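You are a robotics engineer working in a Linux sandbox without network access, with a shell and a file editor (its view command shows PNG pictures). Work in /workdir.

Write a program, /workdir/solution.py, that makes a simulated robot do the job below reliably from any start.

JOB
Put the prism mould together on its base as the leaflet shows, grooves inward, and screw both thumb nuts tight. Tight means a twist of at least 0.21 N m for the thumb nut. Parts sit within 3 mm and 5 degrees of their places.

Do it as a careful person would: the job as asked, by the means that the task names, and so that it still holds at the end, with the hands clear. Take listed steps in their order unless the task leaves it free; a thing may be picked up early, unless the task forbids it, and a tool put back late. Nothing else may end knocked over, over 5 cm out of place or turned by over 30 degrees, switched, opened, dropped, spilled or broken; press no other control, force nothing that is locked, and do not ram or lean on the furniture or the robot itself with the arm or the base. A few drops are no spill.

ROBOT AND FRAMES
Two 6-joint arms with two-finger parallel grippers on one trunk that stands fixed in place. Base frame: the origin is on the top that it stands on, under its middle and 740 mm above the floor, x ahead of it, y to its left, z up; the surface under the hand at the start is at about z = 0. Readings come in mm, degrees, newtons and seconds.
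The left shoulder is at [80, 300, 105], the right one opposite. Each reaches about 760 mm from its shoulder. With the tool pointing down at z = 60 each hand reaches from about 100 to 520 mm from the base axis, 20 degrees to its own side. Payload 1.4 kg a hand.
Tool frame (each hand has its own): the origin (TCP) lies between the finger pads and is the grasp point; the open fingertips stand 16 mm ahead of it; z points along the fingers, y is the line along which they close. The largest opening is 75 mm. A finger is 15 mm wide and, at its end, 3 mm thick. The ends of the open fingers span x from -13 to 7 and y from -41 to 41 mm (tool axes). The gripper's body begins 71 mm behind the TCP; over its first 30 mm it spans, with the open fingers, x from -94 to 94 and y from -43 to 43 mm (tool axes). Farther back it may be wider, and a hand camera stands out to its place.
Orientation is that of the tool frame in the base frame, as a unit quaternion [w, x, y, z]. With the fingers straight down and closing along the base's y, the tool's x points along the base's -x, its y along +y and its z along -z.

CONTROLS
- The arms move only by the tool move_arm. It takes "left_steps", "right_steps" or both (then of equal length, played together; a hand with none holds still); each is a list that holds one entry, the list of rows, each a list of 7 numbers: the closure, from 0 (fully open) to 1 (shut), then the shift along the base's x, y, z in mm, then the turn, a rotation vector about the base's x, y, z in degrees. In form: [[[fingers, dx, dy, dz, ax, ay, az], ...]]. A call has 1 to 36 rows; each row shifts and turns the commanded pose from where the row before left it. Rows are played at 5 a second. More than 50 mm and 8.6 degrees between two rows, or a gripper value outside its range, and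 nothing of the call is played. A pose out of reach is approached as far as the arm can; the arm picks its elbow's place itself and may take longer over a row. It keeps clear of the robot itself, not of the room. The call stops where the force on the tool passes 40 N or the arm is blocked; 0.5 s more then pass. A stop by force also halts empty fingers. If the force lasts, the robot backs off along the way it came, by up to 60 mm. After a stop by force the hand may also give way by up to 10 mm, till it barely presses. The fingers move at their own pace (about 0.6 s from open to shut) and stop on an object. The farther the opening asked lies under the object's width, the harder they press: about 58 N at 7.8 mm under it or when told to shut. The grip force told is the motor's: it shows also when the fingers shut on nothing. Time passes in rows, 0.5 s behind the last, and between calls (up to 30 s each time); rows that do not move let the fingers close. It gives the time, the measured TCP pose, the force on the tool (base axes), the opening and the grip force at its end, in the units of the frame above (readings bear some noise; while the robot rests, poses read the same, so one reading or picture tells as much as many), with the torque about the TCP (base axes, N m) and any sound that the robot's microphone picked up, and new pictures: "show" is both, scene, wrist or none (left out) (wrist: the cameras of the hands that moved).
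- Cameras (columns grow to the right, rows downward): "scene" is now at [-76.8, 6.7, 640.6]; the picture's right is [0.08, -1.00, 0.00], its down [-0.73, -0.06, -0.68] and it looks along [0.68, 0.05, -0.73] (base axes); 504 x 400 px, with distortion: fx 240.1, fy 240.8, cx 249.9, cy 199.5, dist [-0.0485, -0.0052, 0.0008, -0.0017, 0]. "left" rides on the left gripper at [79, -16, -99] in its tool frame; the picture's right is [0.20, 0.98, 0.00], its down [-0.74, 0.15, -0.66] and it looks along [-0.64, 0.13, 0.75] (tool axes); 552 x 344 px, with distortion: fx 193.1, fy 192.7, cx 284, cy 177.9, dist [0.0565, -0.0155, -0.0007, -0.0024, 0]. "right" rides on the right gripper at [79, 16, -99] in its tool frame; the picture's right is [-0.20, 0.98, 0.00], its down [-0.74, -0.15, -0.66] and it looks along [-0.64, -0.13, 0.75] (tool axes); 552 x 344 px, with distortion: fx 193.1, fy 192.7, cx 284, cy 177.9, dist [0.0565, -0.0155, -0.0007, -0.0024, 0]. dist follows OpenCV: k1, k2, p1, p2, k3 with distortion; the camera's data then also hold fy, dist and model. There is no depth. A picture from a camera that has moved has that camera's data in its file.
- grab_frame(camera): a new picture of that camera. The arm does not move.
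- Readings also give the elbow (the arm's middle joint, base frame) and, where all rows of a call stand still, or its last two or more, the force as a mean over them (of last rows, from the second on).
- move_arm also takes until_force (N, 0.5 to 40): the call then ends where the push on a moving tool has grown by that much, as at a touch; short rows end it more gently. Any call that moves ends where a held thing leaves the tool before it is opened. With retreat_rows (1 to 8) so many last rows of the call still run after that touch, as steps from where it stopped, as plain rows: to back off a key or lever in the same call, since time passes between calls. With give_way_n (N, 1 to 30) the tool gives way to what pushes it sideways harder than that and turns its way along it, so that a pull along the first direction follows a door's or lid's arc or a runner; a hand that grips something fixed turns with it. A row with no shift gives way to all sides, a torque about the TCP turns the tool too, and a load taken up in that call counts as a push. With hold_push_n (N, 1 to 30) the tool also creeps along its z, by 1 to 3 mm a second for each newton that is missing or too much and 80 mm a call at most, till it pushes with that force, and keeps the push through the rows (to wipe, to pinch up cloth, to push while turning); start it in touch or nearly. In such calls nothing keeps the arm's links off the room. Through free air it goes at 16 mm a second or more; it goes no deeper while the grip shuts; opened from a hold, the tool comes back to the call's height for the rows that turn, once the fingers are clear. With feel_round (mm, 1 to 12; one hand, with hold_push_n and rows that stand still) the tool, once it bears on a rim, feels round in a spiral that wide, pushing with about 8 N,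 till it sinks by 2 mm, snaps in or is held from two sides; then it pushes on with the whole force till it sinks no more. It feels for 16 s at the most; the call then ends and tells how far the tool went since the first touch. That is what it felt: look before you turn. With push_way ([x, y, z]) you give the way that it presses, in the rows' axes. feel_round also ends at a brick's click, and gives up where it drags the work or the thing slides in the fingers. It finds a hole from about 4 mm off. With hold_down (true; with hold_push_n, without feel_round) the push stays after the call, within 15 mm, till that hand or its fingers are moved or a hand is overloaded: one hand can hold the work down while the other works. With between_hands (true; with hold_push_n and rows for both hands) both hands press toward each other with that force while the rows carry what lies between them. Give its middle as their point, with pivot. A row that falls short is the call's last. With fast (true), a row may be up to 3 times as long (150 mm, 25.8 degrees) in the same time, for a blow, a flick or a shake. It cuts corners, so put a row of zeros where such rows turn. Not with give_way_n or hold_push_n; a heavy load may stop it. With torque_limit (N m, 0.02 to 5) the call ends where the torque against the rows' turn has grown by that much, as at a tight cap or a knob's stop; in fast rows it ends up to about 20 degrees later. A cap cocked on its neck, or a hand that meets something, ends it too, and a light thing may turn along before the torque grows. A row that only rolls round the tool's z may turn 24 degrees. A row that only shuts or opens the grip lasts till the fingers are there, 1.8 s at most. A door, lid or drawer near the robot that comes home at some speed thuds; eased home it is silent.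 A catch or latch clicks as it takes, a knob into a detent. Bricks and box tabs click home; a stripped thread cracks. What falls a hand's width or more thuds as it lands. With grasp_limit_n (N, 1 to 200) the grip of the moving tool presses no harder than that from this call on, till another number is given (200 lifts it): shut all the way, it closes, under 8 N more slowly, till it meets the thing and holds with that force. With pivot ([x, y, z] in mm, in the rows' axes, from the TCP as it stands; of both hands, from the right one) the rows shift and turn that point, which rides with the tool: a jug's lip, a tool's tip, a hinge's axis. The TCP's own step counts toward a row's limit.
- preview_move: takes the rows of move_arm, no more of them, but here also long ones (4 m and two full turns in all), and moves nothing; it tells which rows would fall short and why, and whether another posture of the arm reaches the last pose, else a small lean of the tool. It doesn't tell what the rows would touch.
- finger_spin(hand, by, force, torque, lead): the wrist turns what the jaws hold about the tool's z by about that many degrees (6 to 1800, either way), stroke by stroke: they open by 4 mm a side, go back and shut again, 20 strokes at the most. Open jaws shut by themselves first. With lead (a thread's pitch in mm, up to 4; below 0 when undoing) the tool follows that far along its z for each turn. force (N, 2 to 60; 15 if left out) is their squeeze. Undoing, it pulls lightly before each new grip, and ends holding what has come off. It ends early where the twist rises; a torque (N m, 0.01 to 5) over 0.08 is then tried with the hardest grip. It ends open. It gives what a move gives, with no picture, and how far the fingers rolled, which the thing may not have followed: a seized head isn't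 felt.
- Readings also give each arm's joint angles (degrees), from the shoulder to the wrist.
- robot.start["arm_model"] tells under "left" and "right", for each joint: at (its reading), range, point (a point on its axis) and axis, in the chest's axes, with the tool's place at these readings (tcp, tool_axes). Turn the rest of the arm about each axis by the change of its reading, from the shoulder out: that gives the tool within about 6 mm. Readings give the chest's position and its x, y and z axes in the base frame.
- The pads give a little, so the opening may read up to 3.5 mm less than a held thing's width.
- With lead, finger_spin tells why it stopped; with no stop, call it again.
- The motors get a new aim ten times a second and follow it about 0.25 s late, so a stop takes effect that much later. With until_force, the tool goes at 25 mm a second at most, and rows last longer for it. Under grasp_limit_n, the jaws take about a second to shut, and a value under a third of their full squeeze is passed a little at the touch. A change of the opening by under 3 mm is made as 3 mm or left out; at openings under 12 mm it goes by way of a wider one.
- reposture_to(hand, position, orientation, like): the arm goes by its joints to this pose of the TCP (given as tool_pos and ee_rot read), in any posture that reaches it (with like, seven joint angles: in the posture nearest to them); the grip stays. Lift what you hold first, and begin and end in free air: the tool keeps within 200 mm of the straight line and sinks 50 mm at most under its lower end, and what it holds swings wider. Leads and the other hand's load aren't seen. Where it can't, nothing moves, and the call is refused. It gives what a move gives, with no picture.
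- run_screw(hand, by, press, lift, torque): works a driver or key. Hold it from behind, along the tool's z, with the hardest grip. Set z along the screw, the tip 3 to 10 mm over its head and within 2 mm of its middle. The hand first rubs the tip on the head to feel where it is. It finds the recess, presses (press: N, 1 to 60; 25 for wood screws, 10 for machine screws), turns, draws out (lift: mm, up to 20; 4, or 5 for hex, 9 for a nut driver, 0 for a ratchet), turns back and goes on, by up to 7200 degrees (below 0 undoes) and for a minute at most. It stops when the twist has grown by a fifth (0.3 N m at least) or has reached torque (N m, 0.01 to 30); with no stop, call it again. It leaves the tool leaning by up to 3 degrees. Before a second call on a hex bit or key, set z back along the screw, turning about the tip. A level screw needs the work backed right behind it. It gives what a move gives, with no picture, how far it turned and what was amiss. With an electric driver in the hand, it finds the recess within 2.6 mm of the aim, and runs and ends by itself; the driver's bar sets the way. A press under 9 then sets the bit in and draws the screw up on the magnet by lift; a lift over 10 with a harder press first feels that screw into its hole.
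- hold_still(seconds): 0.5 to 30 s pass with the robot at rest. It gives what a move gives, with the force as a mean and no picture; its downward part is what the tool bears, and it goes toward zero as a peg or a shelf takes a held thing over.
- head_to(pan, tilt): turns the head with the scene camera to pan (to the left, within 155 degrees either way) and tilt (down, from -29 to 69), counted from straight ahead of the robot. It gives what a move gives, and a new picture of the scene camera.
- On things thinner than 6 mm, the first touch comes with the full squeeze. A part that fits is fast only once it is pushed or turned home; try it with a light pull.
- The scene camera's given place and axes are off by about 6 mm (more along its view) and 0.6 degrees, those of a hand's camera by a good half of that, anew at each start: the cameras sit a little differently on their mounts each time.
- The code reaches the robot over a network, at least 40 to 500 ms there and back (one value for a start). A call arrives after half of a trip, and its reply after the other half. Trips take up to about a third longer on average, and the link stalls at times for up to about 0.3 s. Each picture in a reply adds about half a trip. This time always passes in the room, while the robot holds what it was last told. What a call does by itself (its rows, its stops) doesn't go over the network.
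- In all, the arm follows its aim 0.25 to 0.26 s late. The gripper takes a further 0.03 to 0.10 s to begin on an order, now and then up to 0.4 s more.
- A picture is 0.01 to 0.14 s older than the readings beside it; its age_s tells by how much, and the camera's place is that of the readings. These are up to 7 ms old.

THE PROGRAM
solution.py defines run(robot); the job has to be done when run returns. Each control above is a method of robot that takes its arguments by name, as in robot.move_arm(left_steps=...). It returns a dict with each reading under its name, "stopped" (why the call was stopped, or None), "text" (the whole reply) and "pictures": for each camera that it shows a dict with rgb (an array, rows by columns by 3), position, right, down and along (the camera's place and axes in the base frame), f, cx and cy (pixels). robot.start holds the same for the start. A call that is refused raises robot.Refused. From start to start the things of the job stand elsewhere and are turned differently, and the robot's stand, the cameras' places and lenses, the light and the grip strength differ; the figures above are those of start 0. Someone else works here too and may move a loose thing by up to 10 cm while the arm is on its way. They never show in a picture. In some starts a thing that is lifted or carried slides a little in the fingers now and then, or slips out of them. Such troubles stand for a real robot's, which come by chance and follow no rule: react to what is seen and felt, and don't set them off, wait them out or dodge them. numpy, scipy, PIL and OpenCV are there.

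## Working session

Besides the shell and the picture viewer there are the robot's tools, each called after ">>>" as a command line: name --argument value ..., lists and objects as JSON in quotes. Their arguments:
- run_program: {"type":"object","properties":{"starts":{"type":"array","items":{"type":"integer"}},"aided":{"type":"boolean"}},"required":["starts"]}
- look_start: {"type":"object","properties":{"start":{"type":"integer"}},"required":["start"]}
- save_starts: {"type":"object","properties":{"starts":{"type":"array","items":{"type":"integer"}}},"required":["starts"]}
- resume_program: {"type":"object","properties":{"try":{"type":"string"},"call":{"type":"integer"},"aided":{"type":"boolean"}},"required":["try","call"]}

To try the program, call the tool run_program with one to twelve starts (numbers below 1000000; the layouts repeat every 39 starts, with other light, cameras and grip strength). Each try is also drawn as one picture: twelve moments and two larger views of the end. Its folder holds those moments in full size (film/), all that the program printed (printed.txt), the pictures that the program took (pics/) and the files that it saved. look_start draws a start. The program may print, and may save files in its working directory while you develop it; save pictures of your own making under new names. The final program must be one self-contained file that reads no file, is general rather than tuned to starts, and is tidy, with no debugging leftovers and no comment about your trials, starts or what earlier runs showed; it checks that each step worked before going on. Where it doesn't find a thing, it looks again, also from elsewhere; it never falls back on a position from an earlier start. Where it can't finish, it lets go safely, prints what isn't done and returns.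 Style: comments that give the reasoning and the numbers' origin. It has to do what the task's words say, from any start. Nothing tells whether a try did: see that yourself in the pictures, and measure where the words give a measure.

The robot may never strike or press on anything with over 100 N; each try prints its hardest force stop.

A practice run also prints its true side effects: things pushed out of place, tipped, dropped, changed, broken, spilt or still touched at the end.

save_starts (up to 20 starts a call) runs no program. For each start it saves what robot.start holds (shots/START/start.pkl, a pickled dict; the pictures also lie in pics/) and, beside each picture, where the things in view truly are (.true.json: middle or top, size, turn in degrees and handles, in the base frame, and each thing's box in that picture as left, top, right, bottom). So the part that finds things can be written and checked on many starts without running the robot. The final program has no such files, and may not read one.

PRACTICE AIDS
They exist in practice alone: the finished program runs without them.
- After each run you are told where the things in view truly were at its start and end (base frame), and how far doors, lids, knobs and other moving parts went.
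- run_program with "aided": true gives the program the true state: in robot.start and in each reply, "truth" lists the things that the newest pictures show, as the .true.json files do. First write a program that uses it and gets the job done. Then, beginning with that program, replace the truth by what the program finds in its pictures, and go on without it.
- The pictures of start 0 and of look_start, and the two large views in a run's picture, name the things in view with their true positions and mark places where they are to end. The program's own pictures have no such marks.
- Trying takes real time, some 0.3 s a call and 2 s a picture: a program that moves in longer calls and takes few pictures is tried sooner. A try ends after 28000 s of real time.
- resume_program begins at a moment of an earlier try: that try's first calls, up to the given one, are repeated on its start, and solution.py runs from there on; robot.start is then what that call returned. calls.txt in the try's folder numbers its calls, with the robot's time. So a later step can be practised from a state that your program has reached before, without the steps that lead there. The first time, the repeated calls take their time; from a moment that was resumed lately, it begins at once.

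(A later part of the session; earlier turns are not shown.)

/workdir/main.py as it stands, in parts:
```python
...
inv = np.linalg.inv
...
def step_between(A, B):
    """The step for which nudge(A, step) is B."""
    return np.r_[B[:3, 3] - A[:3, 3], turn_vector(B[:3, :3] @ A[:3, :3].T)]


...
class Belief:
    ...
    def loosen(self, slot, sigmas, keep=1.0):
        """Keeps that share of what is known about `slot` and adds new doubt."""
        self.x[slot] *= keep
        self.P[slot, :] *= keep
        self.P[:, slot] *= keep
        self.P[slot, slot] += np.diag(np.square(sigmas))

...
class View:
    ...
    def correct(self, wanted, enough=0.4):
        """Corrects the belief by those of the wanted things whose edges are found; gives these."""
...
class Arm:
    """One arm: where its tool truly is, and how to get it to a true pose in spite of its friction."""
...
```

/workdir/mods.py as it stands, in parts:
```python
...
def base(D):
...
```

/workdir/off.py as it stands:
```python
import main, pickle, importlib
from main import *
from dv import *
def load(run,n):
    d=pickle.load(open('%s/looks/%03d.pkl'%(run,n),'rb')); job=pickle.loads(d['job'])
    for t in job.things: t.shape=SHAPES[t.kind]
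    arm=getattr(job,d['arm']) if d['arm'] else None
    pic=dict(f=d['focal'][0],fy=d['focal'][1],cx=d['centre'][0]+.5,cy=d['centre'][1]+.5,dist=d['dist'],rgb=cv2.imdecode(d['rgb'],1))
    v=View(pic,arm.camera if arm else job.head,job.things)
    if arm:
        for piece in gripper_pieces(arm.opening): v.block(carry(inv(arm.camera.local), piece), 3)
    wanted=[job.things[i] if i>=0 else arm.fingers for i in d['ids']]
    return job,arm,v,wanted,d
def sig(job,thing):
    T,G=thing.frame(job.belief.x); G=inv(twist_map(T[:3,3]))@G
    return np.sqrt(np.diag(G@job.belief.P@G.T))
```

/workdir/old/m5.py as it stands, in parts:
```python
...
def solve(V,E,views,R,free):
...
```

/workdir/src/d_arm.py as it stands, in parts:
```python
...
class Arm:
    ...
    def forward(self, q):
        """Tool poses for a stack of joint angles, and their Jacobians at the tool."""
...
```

View /workdir/v/a.png

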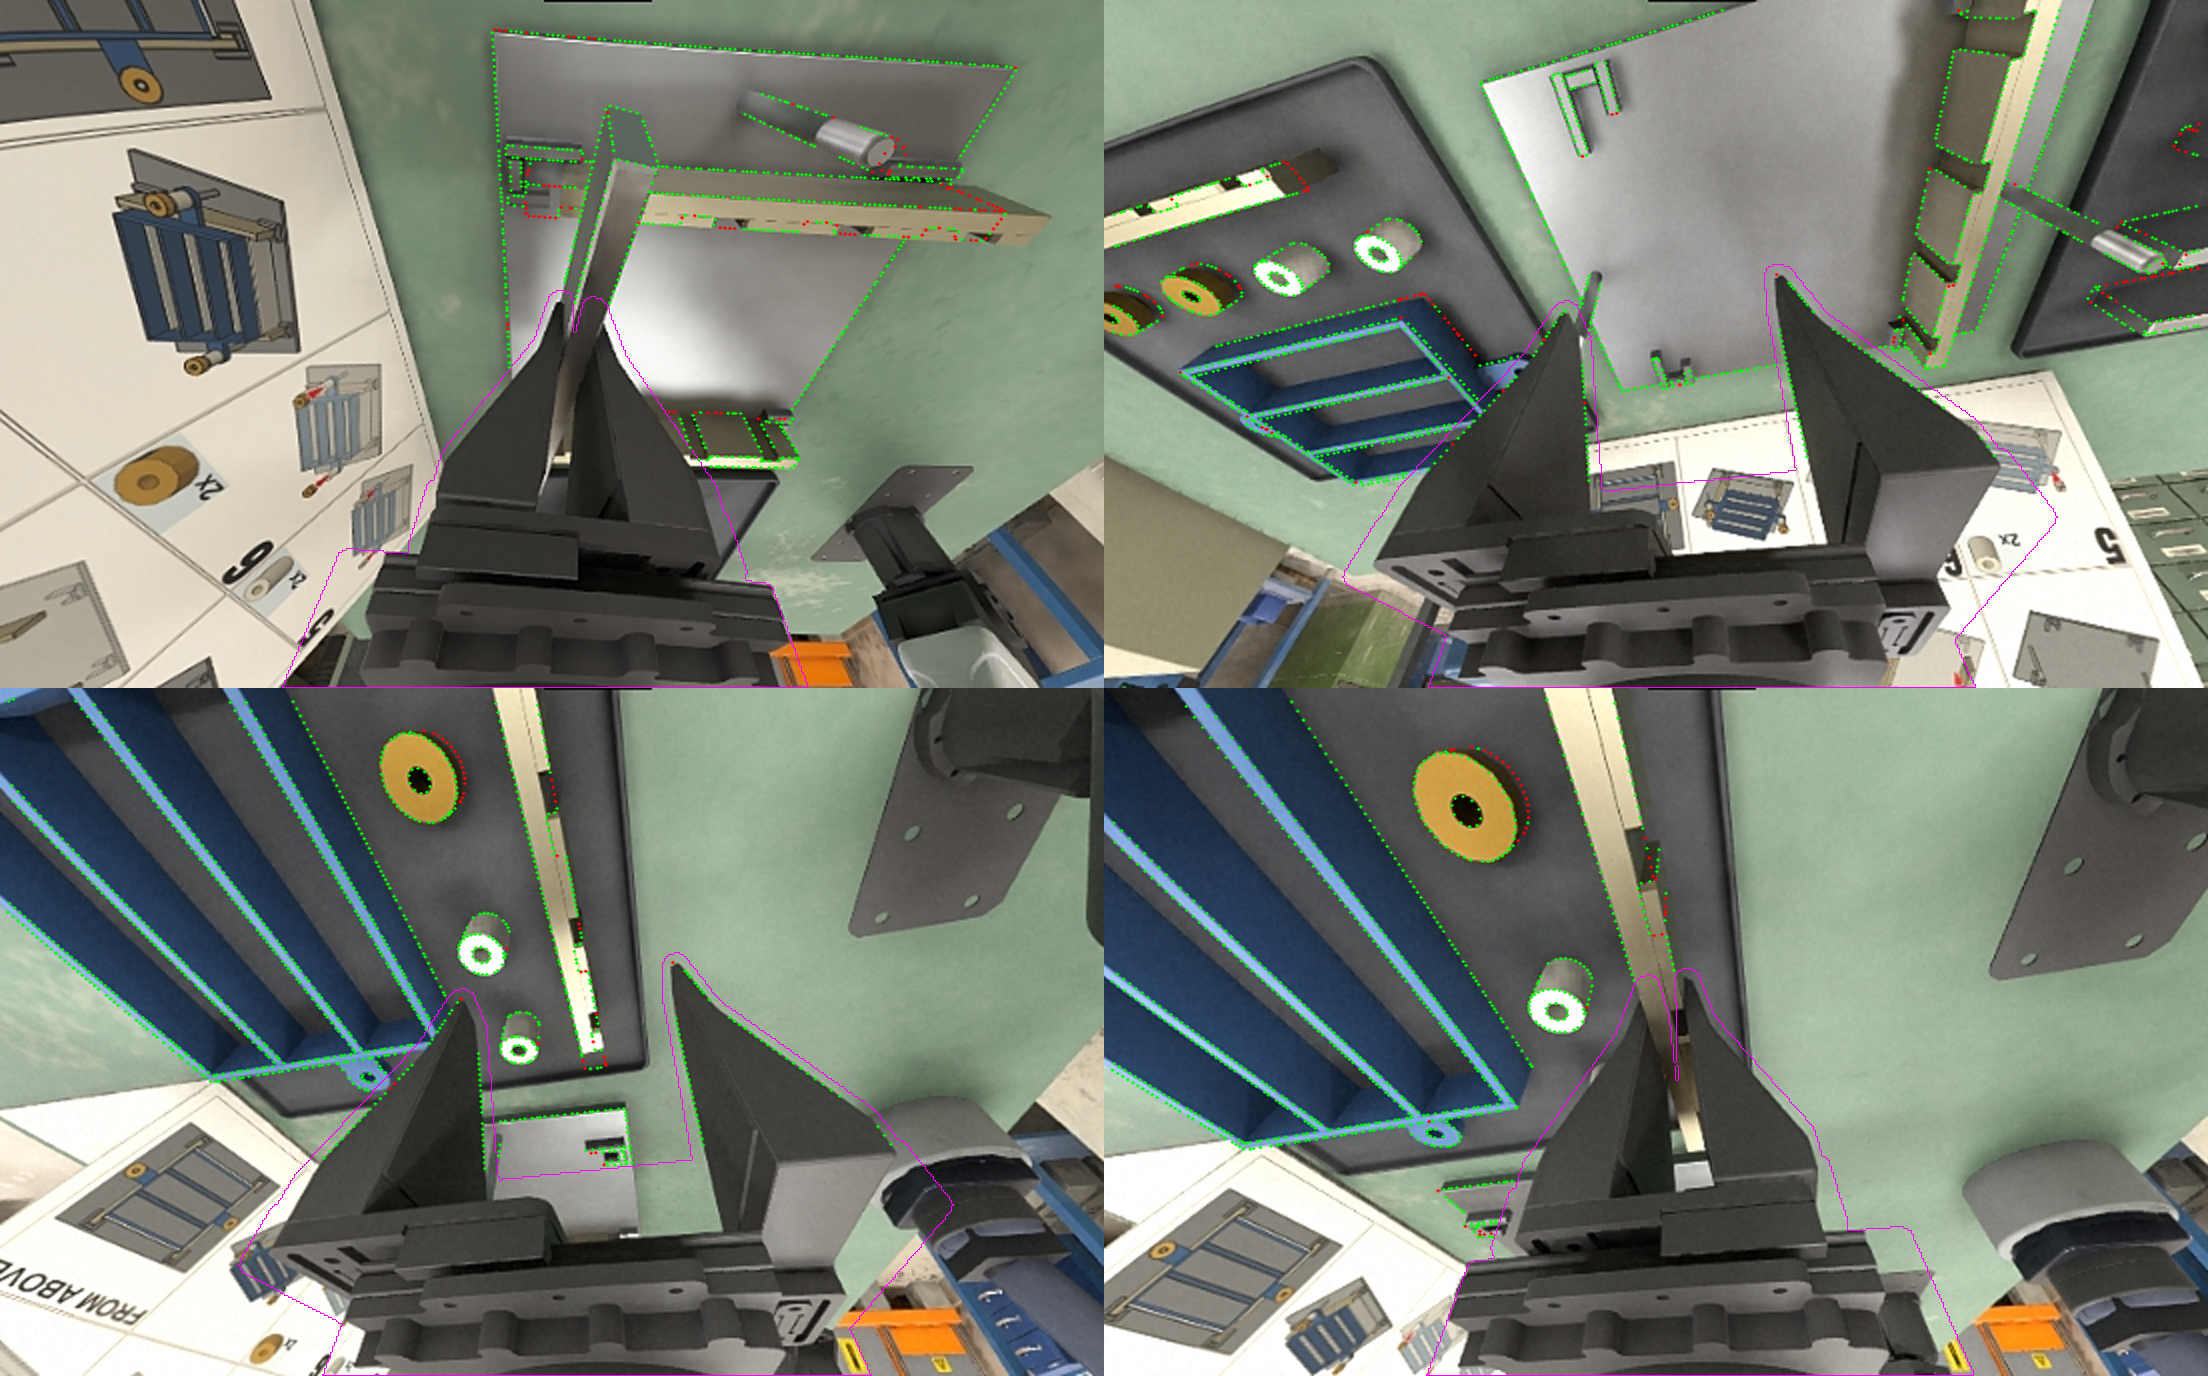

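```bash
cd /workdir && ls shots/0 shots/0/pics start0/pics; python -c "
import json
for t in json.load(open('shots/0/pics/000_scene.true.json')) if isinstance(json.load(open('shots/0/pics/000_scene.true.json')),list) else json.load(open('shots/0/pics/000_scene.true.json')).items(): print(t)
" | cut -c1-3000
```

```text
shots/0:
pics
start.pkl

shots/0/pics:
000_left.json
000_left.png
000_left.true.json
000_right.json
000_right.png
000_right.true.json
000_scene.json
000_scene.png
000_scene.true.json

start0/pics:
000_left.json
000_left.png
000_right.json
000_right.png
000_scene.json
000_scene.png
('time_s', 0.0)
('things', [{'name': 'prism mould base', 'centre': [336.0, 44.0, 51.0], 'size': [270.0, 215.0, 102.0], 'yaw': -91.0, 'tilt': 0, 'foot_top_z': [0.0, 102.0], 'box': [198, 210, 292, 277]}, {'name': 'mould wall', 'centre': [290.0, 326.0, 24.0], 'size': [167.0, 10.0, 40.0], 'yaw': -90.0, 'tilt': 0, 'foot_top_z': [4.0, 44.0], 'box': [131, 238, 183, 251]}, {'name': 'mould wall', 'centre': [340.0, 334.0, 24.0], 'size': [167.0, 10.0, 40.0], 'yaw': -90.0, 'tilt': 0, 'foot_top_z': [4.0, 44.0], 'box': [130, 224, 185, 237]}, {'name': 'mould wall', 'centre': [390.0, 326.0, 24.0], 'size': [167.0, 10.0, 40.0], 'yaw': -90.0, 'tilt': 0, 'foot_top_z': [4.0, 44.0], 'box': [139, 211, 191, 224]}, {'name': 'mould wall', 'centre': [440.0, 334.0, 24.0], 'size': [167.0, 10.0, 40.0], 'yaw': -90.0, 'tilt': 0, 'foot_top_z': [4.0, 44.0], 'box': [142, 200, 192, 212]}, {'name': 'grooved end plate', 'centre': [240.0, 330.0, 24.0], 'size': [12.0, 190.0, 40.0], 'yaw': 0.0, 'tilt': 0, 'foot_top_z': [4.0, 44.0], 'box': [132, 252, 181, 266]}, {'name': 'grooved end plate', 'centre': [238.0, -280.0, 24.0], 'size': [12.0, 190.0, 40.0], 'yaw': 0.0, 'tilt': 0, 'foot_top_z': [4.0, 44.0], 'box': [326, 265,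 399, 282]}, {'name': 'filling hopper', 'centre': [398.0, -280.0, 18.0], 'size': [264.0, 150.0, 28.0], 'yaw': -90.0, 'tilt': 0, 'foot_top_z': [4.0, 32.0], 'box': [308, 206, 390, 253]}, {'name': 'spacer collar', 'centre': [283.0, -180.0, 16.0], 'size': [22.0, 22.0, 24.0], 'yaw': -90.0, 'tilt': 0, 'foot_top_z': [4.0, 28.0], 'box': [318, 253, 328, 264]}, {'name': 'spacer collar', 'centre': [283.0, -245.0, 16.0], 'size': [22.0, 22.0, 24.0], 'yaw': -90.0, 'tilt': 0, 'foot_top_z': [4.0, 28.0], 'box': [340, 254, 350, 265]}, {'name': 'thumb nut', 'centre': [283.0, -315.0, 12.0], 'size': [28.0, 28.0, 16.0], 'yaw': -90.0, 'tilt': 0, 'foot_top_z': [4.0, 20.0], 'box': [363, 256, 374, 267]}, {'name': 'thumb nut', 'centre': [283.0, -380.0, 12.0], 'size': [28.0, 28.0, 16.0], 'yaw': -90.0, 'tilt': 0, 'foot_top_z': [4.0, 20.0], 'box': [385, 257, 397, 268]}, {'name': 'wall tray', 'centre': [345.0, 330.0, 6.0], 'size': [240.0, 280.0, 12.0], 'yaw': -90.0, 'tilt': 0, 'foot_top_z': [0.0, 12.0], 'box': [130, 199, 206, 276]}, {'name': 'hopper tray', 'centre': [345.0, -280.0, 6.0], 'size': [300.0, 280.0, 12.0], 'yaw': -90.0, 'tilt': 0, 'foot_top_z': [0.0, 12.0], 'box': [301, 207, 404, 291]}, {'name': 'prism mould leaflet', 'centre': [606.0, 36.0, 133.0], 'size': [420.0, 193.0, 265.0], 'yaw': -90.0, 'tilt': 0, 'foot_top_z': [0.0, 265.0], 'box': [196, 111, 323, 204]}])
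```

View /workdir/start0/pics/000_scene.png

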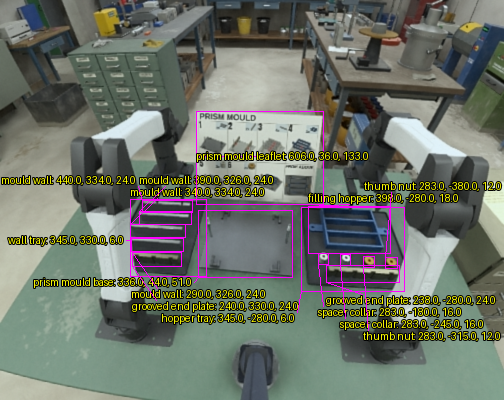

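```bash
cd /workdir && cat > t6.py <<'E'
from off import *
import sys
np.set_printoptions(precision=2,suppress=True,linewidth=220,formatter={'float':lambda v:'%6.2f'%v})
prev=None
for n in list(range(5,23))+list(range(29,43)):
    job,arm,v,wanted,d=load('runs/008_start0',n)
    cur=(arm.aim.copy(),arm.reading.copy(),arm.joints.copy())
    if prev is not None and n!=29:
        print(n,'daim',cur[0]-prev[0],'dread',cur[1]-prev[1],'lag',cur[1]-cur[0],'band',arm.band[:,0],arm.band[:,1])
    prev=cur
E
python t6.py
```

```text
6 daim [ -2.34  -5.98   8.68  -2.62  -2.74  -1.82] dread [ -1.51  -3.32   8.38  -2.70  -0.79  -0.77] lag [  0.55   3.55  -0.64  -1.26   2.01   0.67] band [ -0.24  -2.48  -0.72   1.81  -1.33  -0.24] [  0.66   1.24   1.30   0.29   1.18   0.71]
7 daim [  1.39  -1.05   1.19  -0.92  -0.60  -0.15] dread [  0.51  -1.41   1.81  -1.29  -0.62  -0.16] lag [ -0.33   3.18  -0.01  -1.63   1.99   0.66] band [ -0.19  -2.39  -0.98   2.08  -1.30  -0.30] [  0.70   1.20   1.23   0.21   1.17   0.74]
8 daim [  0.15   2.79   0.00  -0.47   2.46   1.56] dread [  0.24   0.12   0.23  -0.37   0.62   0.69] lag [ -0.24   0.51   0.22  -1.52   0.14  -0.21] band [ -0.23  -2.11  -0.98   2.12  -1.28  -0.33] [  0.68   1.41   1.23   0.20   1.19   0.72]
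9 daim [ -1.35   0.53   0.58  -0.31  -2.65  -1.50] dread [ -0.53   0.11   0.14  -0.28  -0.71  -0.67] lag [  0.59   0.09  -0.22  -1.50   2.08   0.62] band [ -0.22  -1.91  -0.99   2.12  -1.32  -0.25] [  0.67   1.53   1.23   0.20   1.21   0.67]
10 daim [  1.39   0.32  -2.48   0.45   2.63   1.66] dread [  0.42   0.33  -0.05   0.05   0.62   0.49] lag [ -0.39   0.10   2.21  -1.90   0.08  -0.54] band [ -0.17  -1.82  -1.00   2.18  -1.32  -0.15] [  0.71   1.58   1.24   0.26   1.21   0.74]
11 daim [ -0.01   0.11  -0.08   0.12  -2.69  -0.00] dread [  0.12   0.21  -0.29   0.01  -0.64   0.12] lag [ -0.26   0.20   2.00  -2.00   2.13  -0.42] band [ -0.21  -1.80  -0.94   2.24  -1.37  -0.16] [  0.69   1.59   1.20   0.30   1.25   0.73]
12 daim [ -1.39   0.05   2.47   0.11   2.70   0.00] dread [ -0.84   0.22   0.06   0.01   0.45  -0.07] lag [  0.29   0.38  -0.41  -2.10  -0.12  -0.49] band [ -0.04  -1.86  -0.87   2.28  -1.28  -0.16] [  0.57   1.56   1.24   0.33   1.31   0.73]
13 daim [  1.37  -3.18   0.16   0.06  -2.77  -0.02] dread [  0.72  -0.22   0.24   0.19  -0.65   0.13] lag [ -0.36   3.34  -0.33  -1.97   2.00  -0.34] band [ -0.03  -1.97  -0.88   2.26  -1.24  -0.20] [  0.58   1.64   1.24   0.32   1.29   0.71]
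14 daim [ -1.07  -0.99  -4.97   3.57   0.43  -1.40] dread [ -0.34  -0.78  -2.65   2.96   0.34  -0.27] lag [  0.37   3.54   1.99  -2.58   1.90   0.79] band [  0.01  -2.14  -0.80   2.56  -1.13  -0.25] [  0.57   1.72   1.13   0.51   1.27   0.71]
15 daim [ -0.07   3.55   2.63  -1.53   2.56   0.00] dread [  0.03   0.16   0.32  -0.32   0.89  -0.16] lag [  0.47   0.15  -0.32  -1.37   0.24   0.63] band [ -0.02  -2.03  -0.79   2.42  -1.27  -0.25] [  0.59   1.79   1.14   0.60   1.19   0.71]
16 daim [ -0.00   0.34   1.20  -1.29  -2.92   1.49] dread [ -0.06   0.52   1.11  -1.28  -0.99   0.40] lag [  0.41   0.33  -0.41  -1.35   2.17  -0.46] band [ -0.03  -2.09  -0.74   2.35  -1.37  -0.16] [  0.59   1.76   1.16   0.63   1.25   0.76]
17 daim [  0.00   0.07   0.82  -0.93   2.63   0.00] dread [  0.02   0.07   1.04  -1.05   0.58   0.11] lag [  0.42   0.33  -0.19  -1.48   0.12  -0.35] band [ -0.03  -2.10  -0.82   2.41  -1.38  -0.16] [  0.59   1.76   1.13   0.61   1.25   0.76]
18 daim [  0.00   0.11   0.20  -0.33  -2.82  -1.49] dread [ -0.03   0.08   0.20  -0.29  -0.88  -0.33] lag [  0.39   0.30  -0.19  -1.45   2.06   0.82] band [ -0.03  -2.09  -0.86   2.43  -1.43  -0.19] [  0.59   1.76   1.12   0.60   1.28   0.78]
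19 daim [  1.18   0.00  -2.29   1.24   2.75   1.77] dread [  0.43   0.02  -0.10   0.11   0.71   0.52] lag [ -0.36   0.32   2.00  -2.57   0.02  -0.44] band [ -0.05  -2.09  -0.89   2.55  -1.39  -0.15] [  0.58   1.76   1.14   0.69   1.31   0.81]
20 daim [  0.00  -3.53  -0.14   0.02  -2.87  -1.74] dread [  0.15  -0.29  -0.33   0.23  -0.65  -0.61] lag [ -0.20   3.55   1.81  -2.36   2.24   0.69] band [ -0.05  -2.12  -0.83   2.48  -1.42  -0.14] [  0.58   1.78   1.10   0.65   1.33   0.81]
21 daim [ -1.11   3.60   2.19  -1.32   3.06   1.74] dread [ -0.55   0.20   0.33  -0.30   0.92   0.53] lag [  0.36   0.15  -0.05  -1.34   0.10  -0.52] band [ -0.02  -2.05  -0.90   2.43  -1.43  -0.09] [  0.57   1.83   1.06   0.68   1.32   0.83]
22 daim [  0.00   0.08   0.00   0.00  -3.05  -1.79] dread [  0.00   0.10   0.05  -0.12  -0.97  -0.63] lag [  0.36   0.17  -0.00  -1.47   2.18   0.64] band [ -0.02  -2.05  -0.90   2.43  -1.45  -0.09] [  0.57   1.83   1.06   0.68   1.34   0.83]
30 daim [ -1.87  -5.45  10.52  -4.18  -2.43  -2.19] dread [ -1.20  -4.43  10.60  -4.71  -0.65  -1.03] lag [  0.52   3.37   0.45  -1.90   2.74   0.87] band [ -0.26  -2.21  -1.37   2.71  -2.35  -0.37] [  0.57   1.16   0.98   0.54   0.94   0.77]
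31 daim [  1.41  -0.85   1.16  -0.78  -1.52   1.89] dread [  0.47  -0.60   0.81  -0.37  -1.50   0.64] lag [ -0.42   3.63   0.11  -1.49   2.76  -0.38] band [ -0.11  -2.49  -1.24   2.60  -2.40  -0.27] [  0.67   1.23   1.01   0.57   0.97   0.85]
32 daim [  0.24  -0.33   0.94  -0.85   0.01  -1.65] dread [  0.27  -0.31   0.98  -0.85  -0.10  -0.57] lag [ -0.39   3.65   0.14  -1.49   2.65   0.70] band [ -0.12  -2.64  -1.09   2.46  -2.38  -0.20] [  0.67   1.26   1.06   0.61   0.96   0.80]
33 daim [  0.00  -0.09   0.47  -0.50   1.92   2.03] dread [  0.04  -0.24   0.28  -0.36   0.19   0.72] lag [ -0.35   3.50  -0.05  -1.35   0.92  -0.61] band [ -0.12  -2.62  -1.06   2.40  -2.25  -0.10] [  0.67   1.26   1.07   0.63   1.07   0.87]
34 daim [ -1.29  -0.33  -5.49   4.93   0.18   0.16] dread [ -0.58  -0.63  -2.94   3.20   0.10   0.00] lag [  0.37   3.20   2.50  -3.08   0.84  -0.76] band [  0.00  -2.43  -1.26   2.88  -2.17   0.02] [  0.61   1.22   1.23   0.99   1.10   0.90]
35 daim [  1.34   3.11   0.00  -2.11  -2.48  -2.03] dread [  0.56   0.14  -0.26  -0.23  -0.50  -0.44] lag [ -0.42   0.22   2.24  -1.20   2.81   0.83] band [  0.02  -1.96  -1.26   2.73  -2.25  -0.06] [  0.62   1.65   1.23   1.11   1.15   0.96]
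36 daim [ -1.29   0.95   3.57  -1.05   2.43   2.10] dread [ -0.35   0.70   1.65  -1.48   0.71   0.80] lag [  0.52  -0.03   0.31  -1.64   1.08  -0.48] band [ -0.06  -1.83  -1.38   2.88  -2.34  -0.17] [  0.66   1.73   1.15   1.03   1.10   0.90]
37 daim [  0.00   0.27   0.65  -0.72  -2.71  -2.16] dread [ -0.13   0.27   0.65  -0.64  -1.21  -1.18] lag [  0.39  -0.03   0.31  -1.56   2.58   0.50] band [ -0.02  -1.75  -1.41   2.93  -2.29  -0.06] [  0.64   1.77   1.13   1.01   1.06   0.84]
38 daim [  1.33   0.21   0.31  -0.24   2.49   2.07] dread [  0.58   0.10   0.30  -0.42   0.89   0.91] lag [ -0.36  -0.15   0.30  -1.74   0.98  -0.66] band [ -0.05  -1.70  -1.42   3.04  -2.26  -0.02] [  0.63   1.79   1.13   0.97   1.08   0.86]
39 daim [ -1.29   0.07  -2.32   2.06  -2.42  -1.90] dread [ -0.39   0.21  -0.50   0.81  -0.44  -0.46] lag [  0.54  -0.01   2.12  -2.99   2.95   0.78] band [ -0.09  -1.73  -1.25   2.96  -2.37  -0.12] [  0.66   1.78   1.00   0.91   1.15   0.91]
40 daim [ -0.00  -3.62   2.24  -2.21   2.57   1.99] dread [ -0.09  -0.16   0.13  -0.75   0.38   0.45] lag [  0.45   3.46   0.01  -1.54   0.76  -0.76] band [ -0.08  -1.85  -1.17   2.93  -2.28  -0.03] [  0.65   1.87   1.05   0.93   1.21   0.97]
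41 daim [  1.28  -0.05   0.20   2.14  -2.60   0.00] dread [  0.60  -0.13   0.38   0.54  -0.39   0.38] lag [ -0.23   3.38   0.19  -3.13   2.97  -0.38] band [ -0.15  -1.87  -1.17   2.96  -2.34  -0.03] [  0.60   1.89   1.05   0.95   1.25   0.97]
42 daim [ -1.32   0.00  -2.20  -2.10   2.71  -1.91] dread [ -0.59  -0.05  -0.12  -0.81   0.56  -0.91] lag [  0.50   3.33   2.28  -1.84   0.82   0.62] band [ -0.17  -1.87  -1.20   3.07  -2.33   0.02] [  0.61   1.89   1.06   0.89   1.25   0.95]
```

```bash
cd /workdir && cat > t7.py <<'E'
from off import *
import sys
np.set_printoptions(precision=2,suppress=True,linewidth=220,formatter={'float':lambda v:'%6.2f'%v})
prev=None
for n in list(range(5,23))+list(range(29,43)):
    job,arm,v,wanted,d=load('runs/008_start0',n)
    b=job.belief
    # camera pose relative to base from this picture alone
    fl=b.x[arm.flex]+Arm.FLEX
    b.loosen(arm.wander,[.5]*6)
    base0=job.base.pose
    v.correct([job.base])
    T=base0@inv(job.base.pose)@arm.pose
    if prev is not None and n!=29:
        J=arm.forward(arm.joints)[1][0]
        dq=np.linalg.solve(J,step_between(prev[0],T))
        print(n,'daim',arm.aim-prev[1],'dread',arm.reading-prev[2],'dtrue',dq,'flex',fl)
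    prev=T,arm.aim.copy(),arm.reading.copy()
E
python t7.py
```

```text
6 daim [ -2.34  -5.98   8.68  -2.62  -2.74  -1.82] dread [ -1.51  -3.32   8.38  -2.70  -0.79  -0.77] dtrue [ -1.15  -2.88   8.02  -2.76  -0.55  -0.80] flex [  0.56   0.07  -0.01   0.13   0.21   0.23]
7 daim [  1.39  -1.05   1.19  -0.92  -0.60  -0.15] dread [  0.51  -1.41   1.81  -1.29  -0.62  -0.16] dtrue [ -0.04  -1.43   1.87  -1.36  -0.77  -0.36] flex [  0.58   0.07  -0.01   0.14   0.18   0.27]
8 daim [  0.15   2.79   0.00  -0.47   2.46   1.56] dread [  0.24   0.12   0.23  -0.37   0.62   0.69] dtrue [  0.24  -0.01   0.07  -0.26   0.53   0.56] flex [  0.54   0.08  -0.01   0.11   0.17   0.23]
9 daim [ -1.35   0.53   0.58  -0.31  -2.65  -1.50] dread [ -0.53   0.11   0.14  -0.28  -0.71  -0.67] dtrue [ -0.15   0.11   0.10  -0.19  -0.56  -0.53] flex [  0.50   0.09  -0.02   0.10   0.09   0.20]
10 daim [  1.39   0.32  -2.48   0.45   2.63   1.66] dread [  0.42   0.33  -0.05   0.05   0.62   0.49] dtrue [  0.04   0.33   0.01  -0.04   0.44   0.35] flex [  0.49   0.09  -0.01   0.10   0.10   0.17]
11 daim [ -0.01   0.11  -0.08   0.12  -2.69  -0.00] dread [  0.12   0.21  -0.29   0.01  -0.64   0.12] dtrue [  0.12   0.22  -0.27  -0.01  -0.48   0.17] flex [  0.45   0.09   0.01   0.13   0.09   0.14]
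12 daim [ -1.39   0.05   2.47   0.11   2.70   0.00] dread [ -0.84   0.22   0.06   0.01   0.45  -0.07] dtrue [ -0.40   0.14   0.06  -0.04   0.36   0.01] flex [  0.45   0.09   0.01   0.13   0.10   0.14]
13 daim [  1.37  -3.18   0.16   0.06  -2.77  -0.02] dread [  0.72  -0.22   0.24   0.19  -0.65   0.13] dtrue [  0.29   0.03   0.40   0.08  -0.50   0.06] flex [  0.48   0.09   0.01   0.15   0.11   0.15]
14 daim [ -1.07  -0.99  -4.97   3.57   0.43  -1.40] dread [ -0.34  -0.78  -2.65   2.96   0.34  -0.27] dtrue [  0.12  -0.70  -2.68   2.91   0.32   0.00] flex [  0.49   0.09   0.02   0.17   0.11   0.15]
15 daim [ -0.07   3.55   2.63  -1.53   2.56   0.00] dread [  0.03   0.16   0.32  -0.32   0.89  -0.16] dtrue [ -0.09   0.13  -0.18   0.02   0.70  -0.38] flex [  0.49   0.09   0.02   0.18   0.11   0.15]
16 daim [ -0.00   0.34   1.20  -1.29  -2.92   1.49] dread [ -0.06   0.52   1.11  -1.28  -0.99   0.40] dtrue [ -0.04   0.55   1.06  -1.26  -0.79   0.30] flex [  0.48   0.09   0.03   0.16   0.10   0.15]
17 daim [  0.00   0.07   0.82  -0.93   2.63   0.00] dread [  0.02   0.07   1.04  -1.05   0.58   0.11] dtrue [  0.03  -0.04   1.16  -1.14   0.45   0.19] flex [  0.48   0.09   0.03   0.16   0.10   0.16]
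18 daim [  0.00   0.11   0.20  -0.33  -2.82  -1.49] dread [ -0.03   0.08   0.20  -0.29  -0.88  -0.33] dtrue [ -0.03   0.15   0.14  -0.22  -0.71  -0.22] flex [  0.48   0.09   0.03   0.16   0.10   0.16]
19 daim [  1.18   0.00  -2.29   1.24   2.75   1.77] dread [  0.43   0.02  -0.10   0.11   0.71   0.52] dtrue [  0.02  -0.03   0.02  -0.03   0.57   0.31] flex [  0.48   0.09   0.03   0.16   0.10   0.14]
20 daim [  0.00  -3.53  -0.14   0.02  -2.87  -1.74] dread [  0.15  -0.29  -0.33   0.23  -0.65  -0.61] dtrue [  0.15  -0.11  -0.09   0.02  -0.61  -0.47] flex [  0.49   0.09   0.03   0.14   0.09   0.14]
21 daim [ -1.11   3.60   2.19  -1.32   3.06   1.74] dread [ -0.55   0.20   0.33  -0.30   0.92   0.53] dtrue [ -0.07   0.02  -0.01  -0.01   0.87   0.43] flex [  0.49   0.09   0.03   0.16   0.09   0.16]
22 daim [  0.00   0.08   0.00   0.00  -3.05  -1.79] dread [  0.00   0.10   0.05  -0.12  -0.97  -0.63] dtrue [ -0.05   0.17   0.01  -0.05  -0.87  -0.44] flex [  0.51   0.09   0.04   0.14   0.09   0.17]
30 daim [ -1.87  -5.45  10.52  -4.18  -2.43  -2.19] dread [ -1.20  -4.43  10.60  -4.71  -0.65  -1.03] dtrue [ -0.87  -3.99   9.73  -4.40  -0.56  -1.04] flex [  0.60   0.07   0.02   0.13   0.24   0.24]
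31 daim [  1.41  -0.85   1.16  -0.78  -1.52   1.89] dread [  0.47  -0.60   0.81  -0.37  -1.50   0.64] dtrue [  0.06  -0.55   0.81  -0.38  -1.52   0.47] flex [  0.59   0.05   0.02   0.13   0.17   0.21]
32 daim [  0.24  -0.33   0.94  -0.85   0.01  -1.65] dread [  0.27  -0.31   0.98  -0.85  -0.10  -0.57] dtrue [  0.29  -0.30   0.98  -0.84  -0.07  -0.55] flex [  0.50   0.06   0.02   0.12   0.15   0.16]
33 daim [  0.00  -0.09   0.47  -0.50   1.92   2.03] dread [  0.04  -0.24   0.28  -0.36   0.19   0.72] dtrue [ -0.02  -0.23   0.35  -0.46   0.02   0.60] flex [  0.49   0.06   0.02   0.12   0.15   0.13]
34 daim [ -1.29  -0.33  -5.49   4.93   0.18   0.16] dread [ -0.58  -0.63  -2.94   3.20   0.10   0.00] dtrue [ -0.16  -0.48  -3.17   3.33   0.14   0.15] flex [  0.47   0.06   0.02   0.12   0.08   0.08]
35 daim [  1.34   3.11   0.00  -2.11  -2.48  -2.03] dread [  0.56   0.14  -0.26  -0.23  -0.50  -0.44] dtrue [  0.21   0.02  -0.36  -0.03  -0.42  -0.31] flex [  0.48   0.06   0.02   0.10   0.08   0.08]
36 daim [ -1.29   0.95   3.57  -1.05   2.43   2.10] dread [ -0.35   0.70   1.65  -1.48   0.71   0.80] dtrue [ -0.05   0.67   1.60  -1.52   0.67   0.57] flex [  0.46   0.06   0.02   0.09   0.07   0.09]
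37 daim [  0.00   0.27   0.65  -0.72  -2.71  -2.16] dread [ -0.13   0.27   0.65  -0.64  -1.21  -1.18] dtrue [ -0.19   0.27   0.62  -0.68  -1.13  -1.07] flex [  0.44   0.06   0.02   0.09   0.06   0.10]
38 daim [  1.33   0.21   0.31  -0.24   2.49   2.07] dread [  0.58   0.10   0.30  -0.42   0.89   0.91] dtrue [  0.16   0.12   0.33  -0.43   0.73   0.76] flex [  0.44   0.06   0.02   0.09   0.06   0.09]
39 daim [ -1.29   0.07  -2.32   2.06  -2.42  -1.90] dread [ -0.39   0.21  -0.50   0.81  -0.44  -0.46] dtrue [  0.06   0.22  -0.46   0.73  -0.35  -0.29] flex [  0.45   0.06   0.02   0.08   0.05   0.09]
40 daim [ -0.00  -3.62   2.24  -2.21   2.57   1.99] dread [ -0.09  -0.16   0.13  -0.75   0.38   0.45] dtrue [ -0.04   0.01   0.04  -0.64   0.36   0.28] flex [  0.45   0.06   0.03   0.09   0.05   0.09]
41 daim [  1.28  -0.05   0.20   2.14  -2.60   0.00] dread [  0.60  -0.13   0.38   0.54  -0.39   0.38] dtrue [  0.21  -0.08   0.40   0.42  -0.38   0.39] flex [  0.45   0.06   0.03   0.08   0.06   0.11]
42 daim [ -1.32   0.00  -2.20  -2.10   2.71  -1.91] dread [ -0.59  -0.05  -0.12  -0.81   0.56  -0.91] dtrue [ -0.23  -0.06  -0.02  -0.78   0.45  -0.76] flex [  0.45   0.06   0.03   0.08   0.07   0.12]
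```

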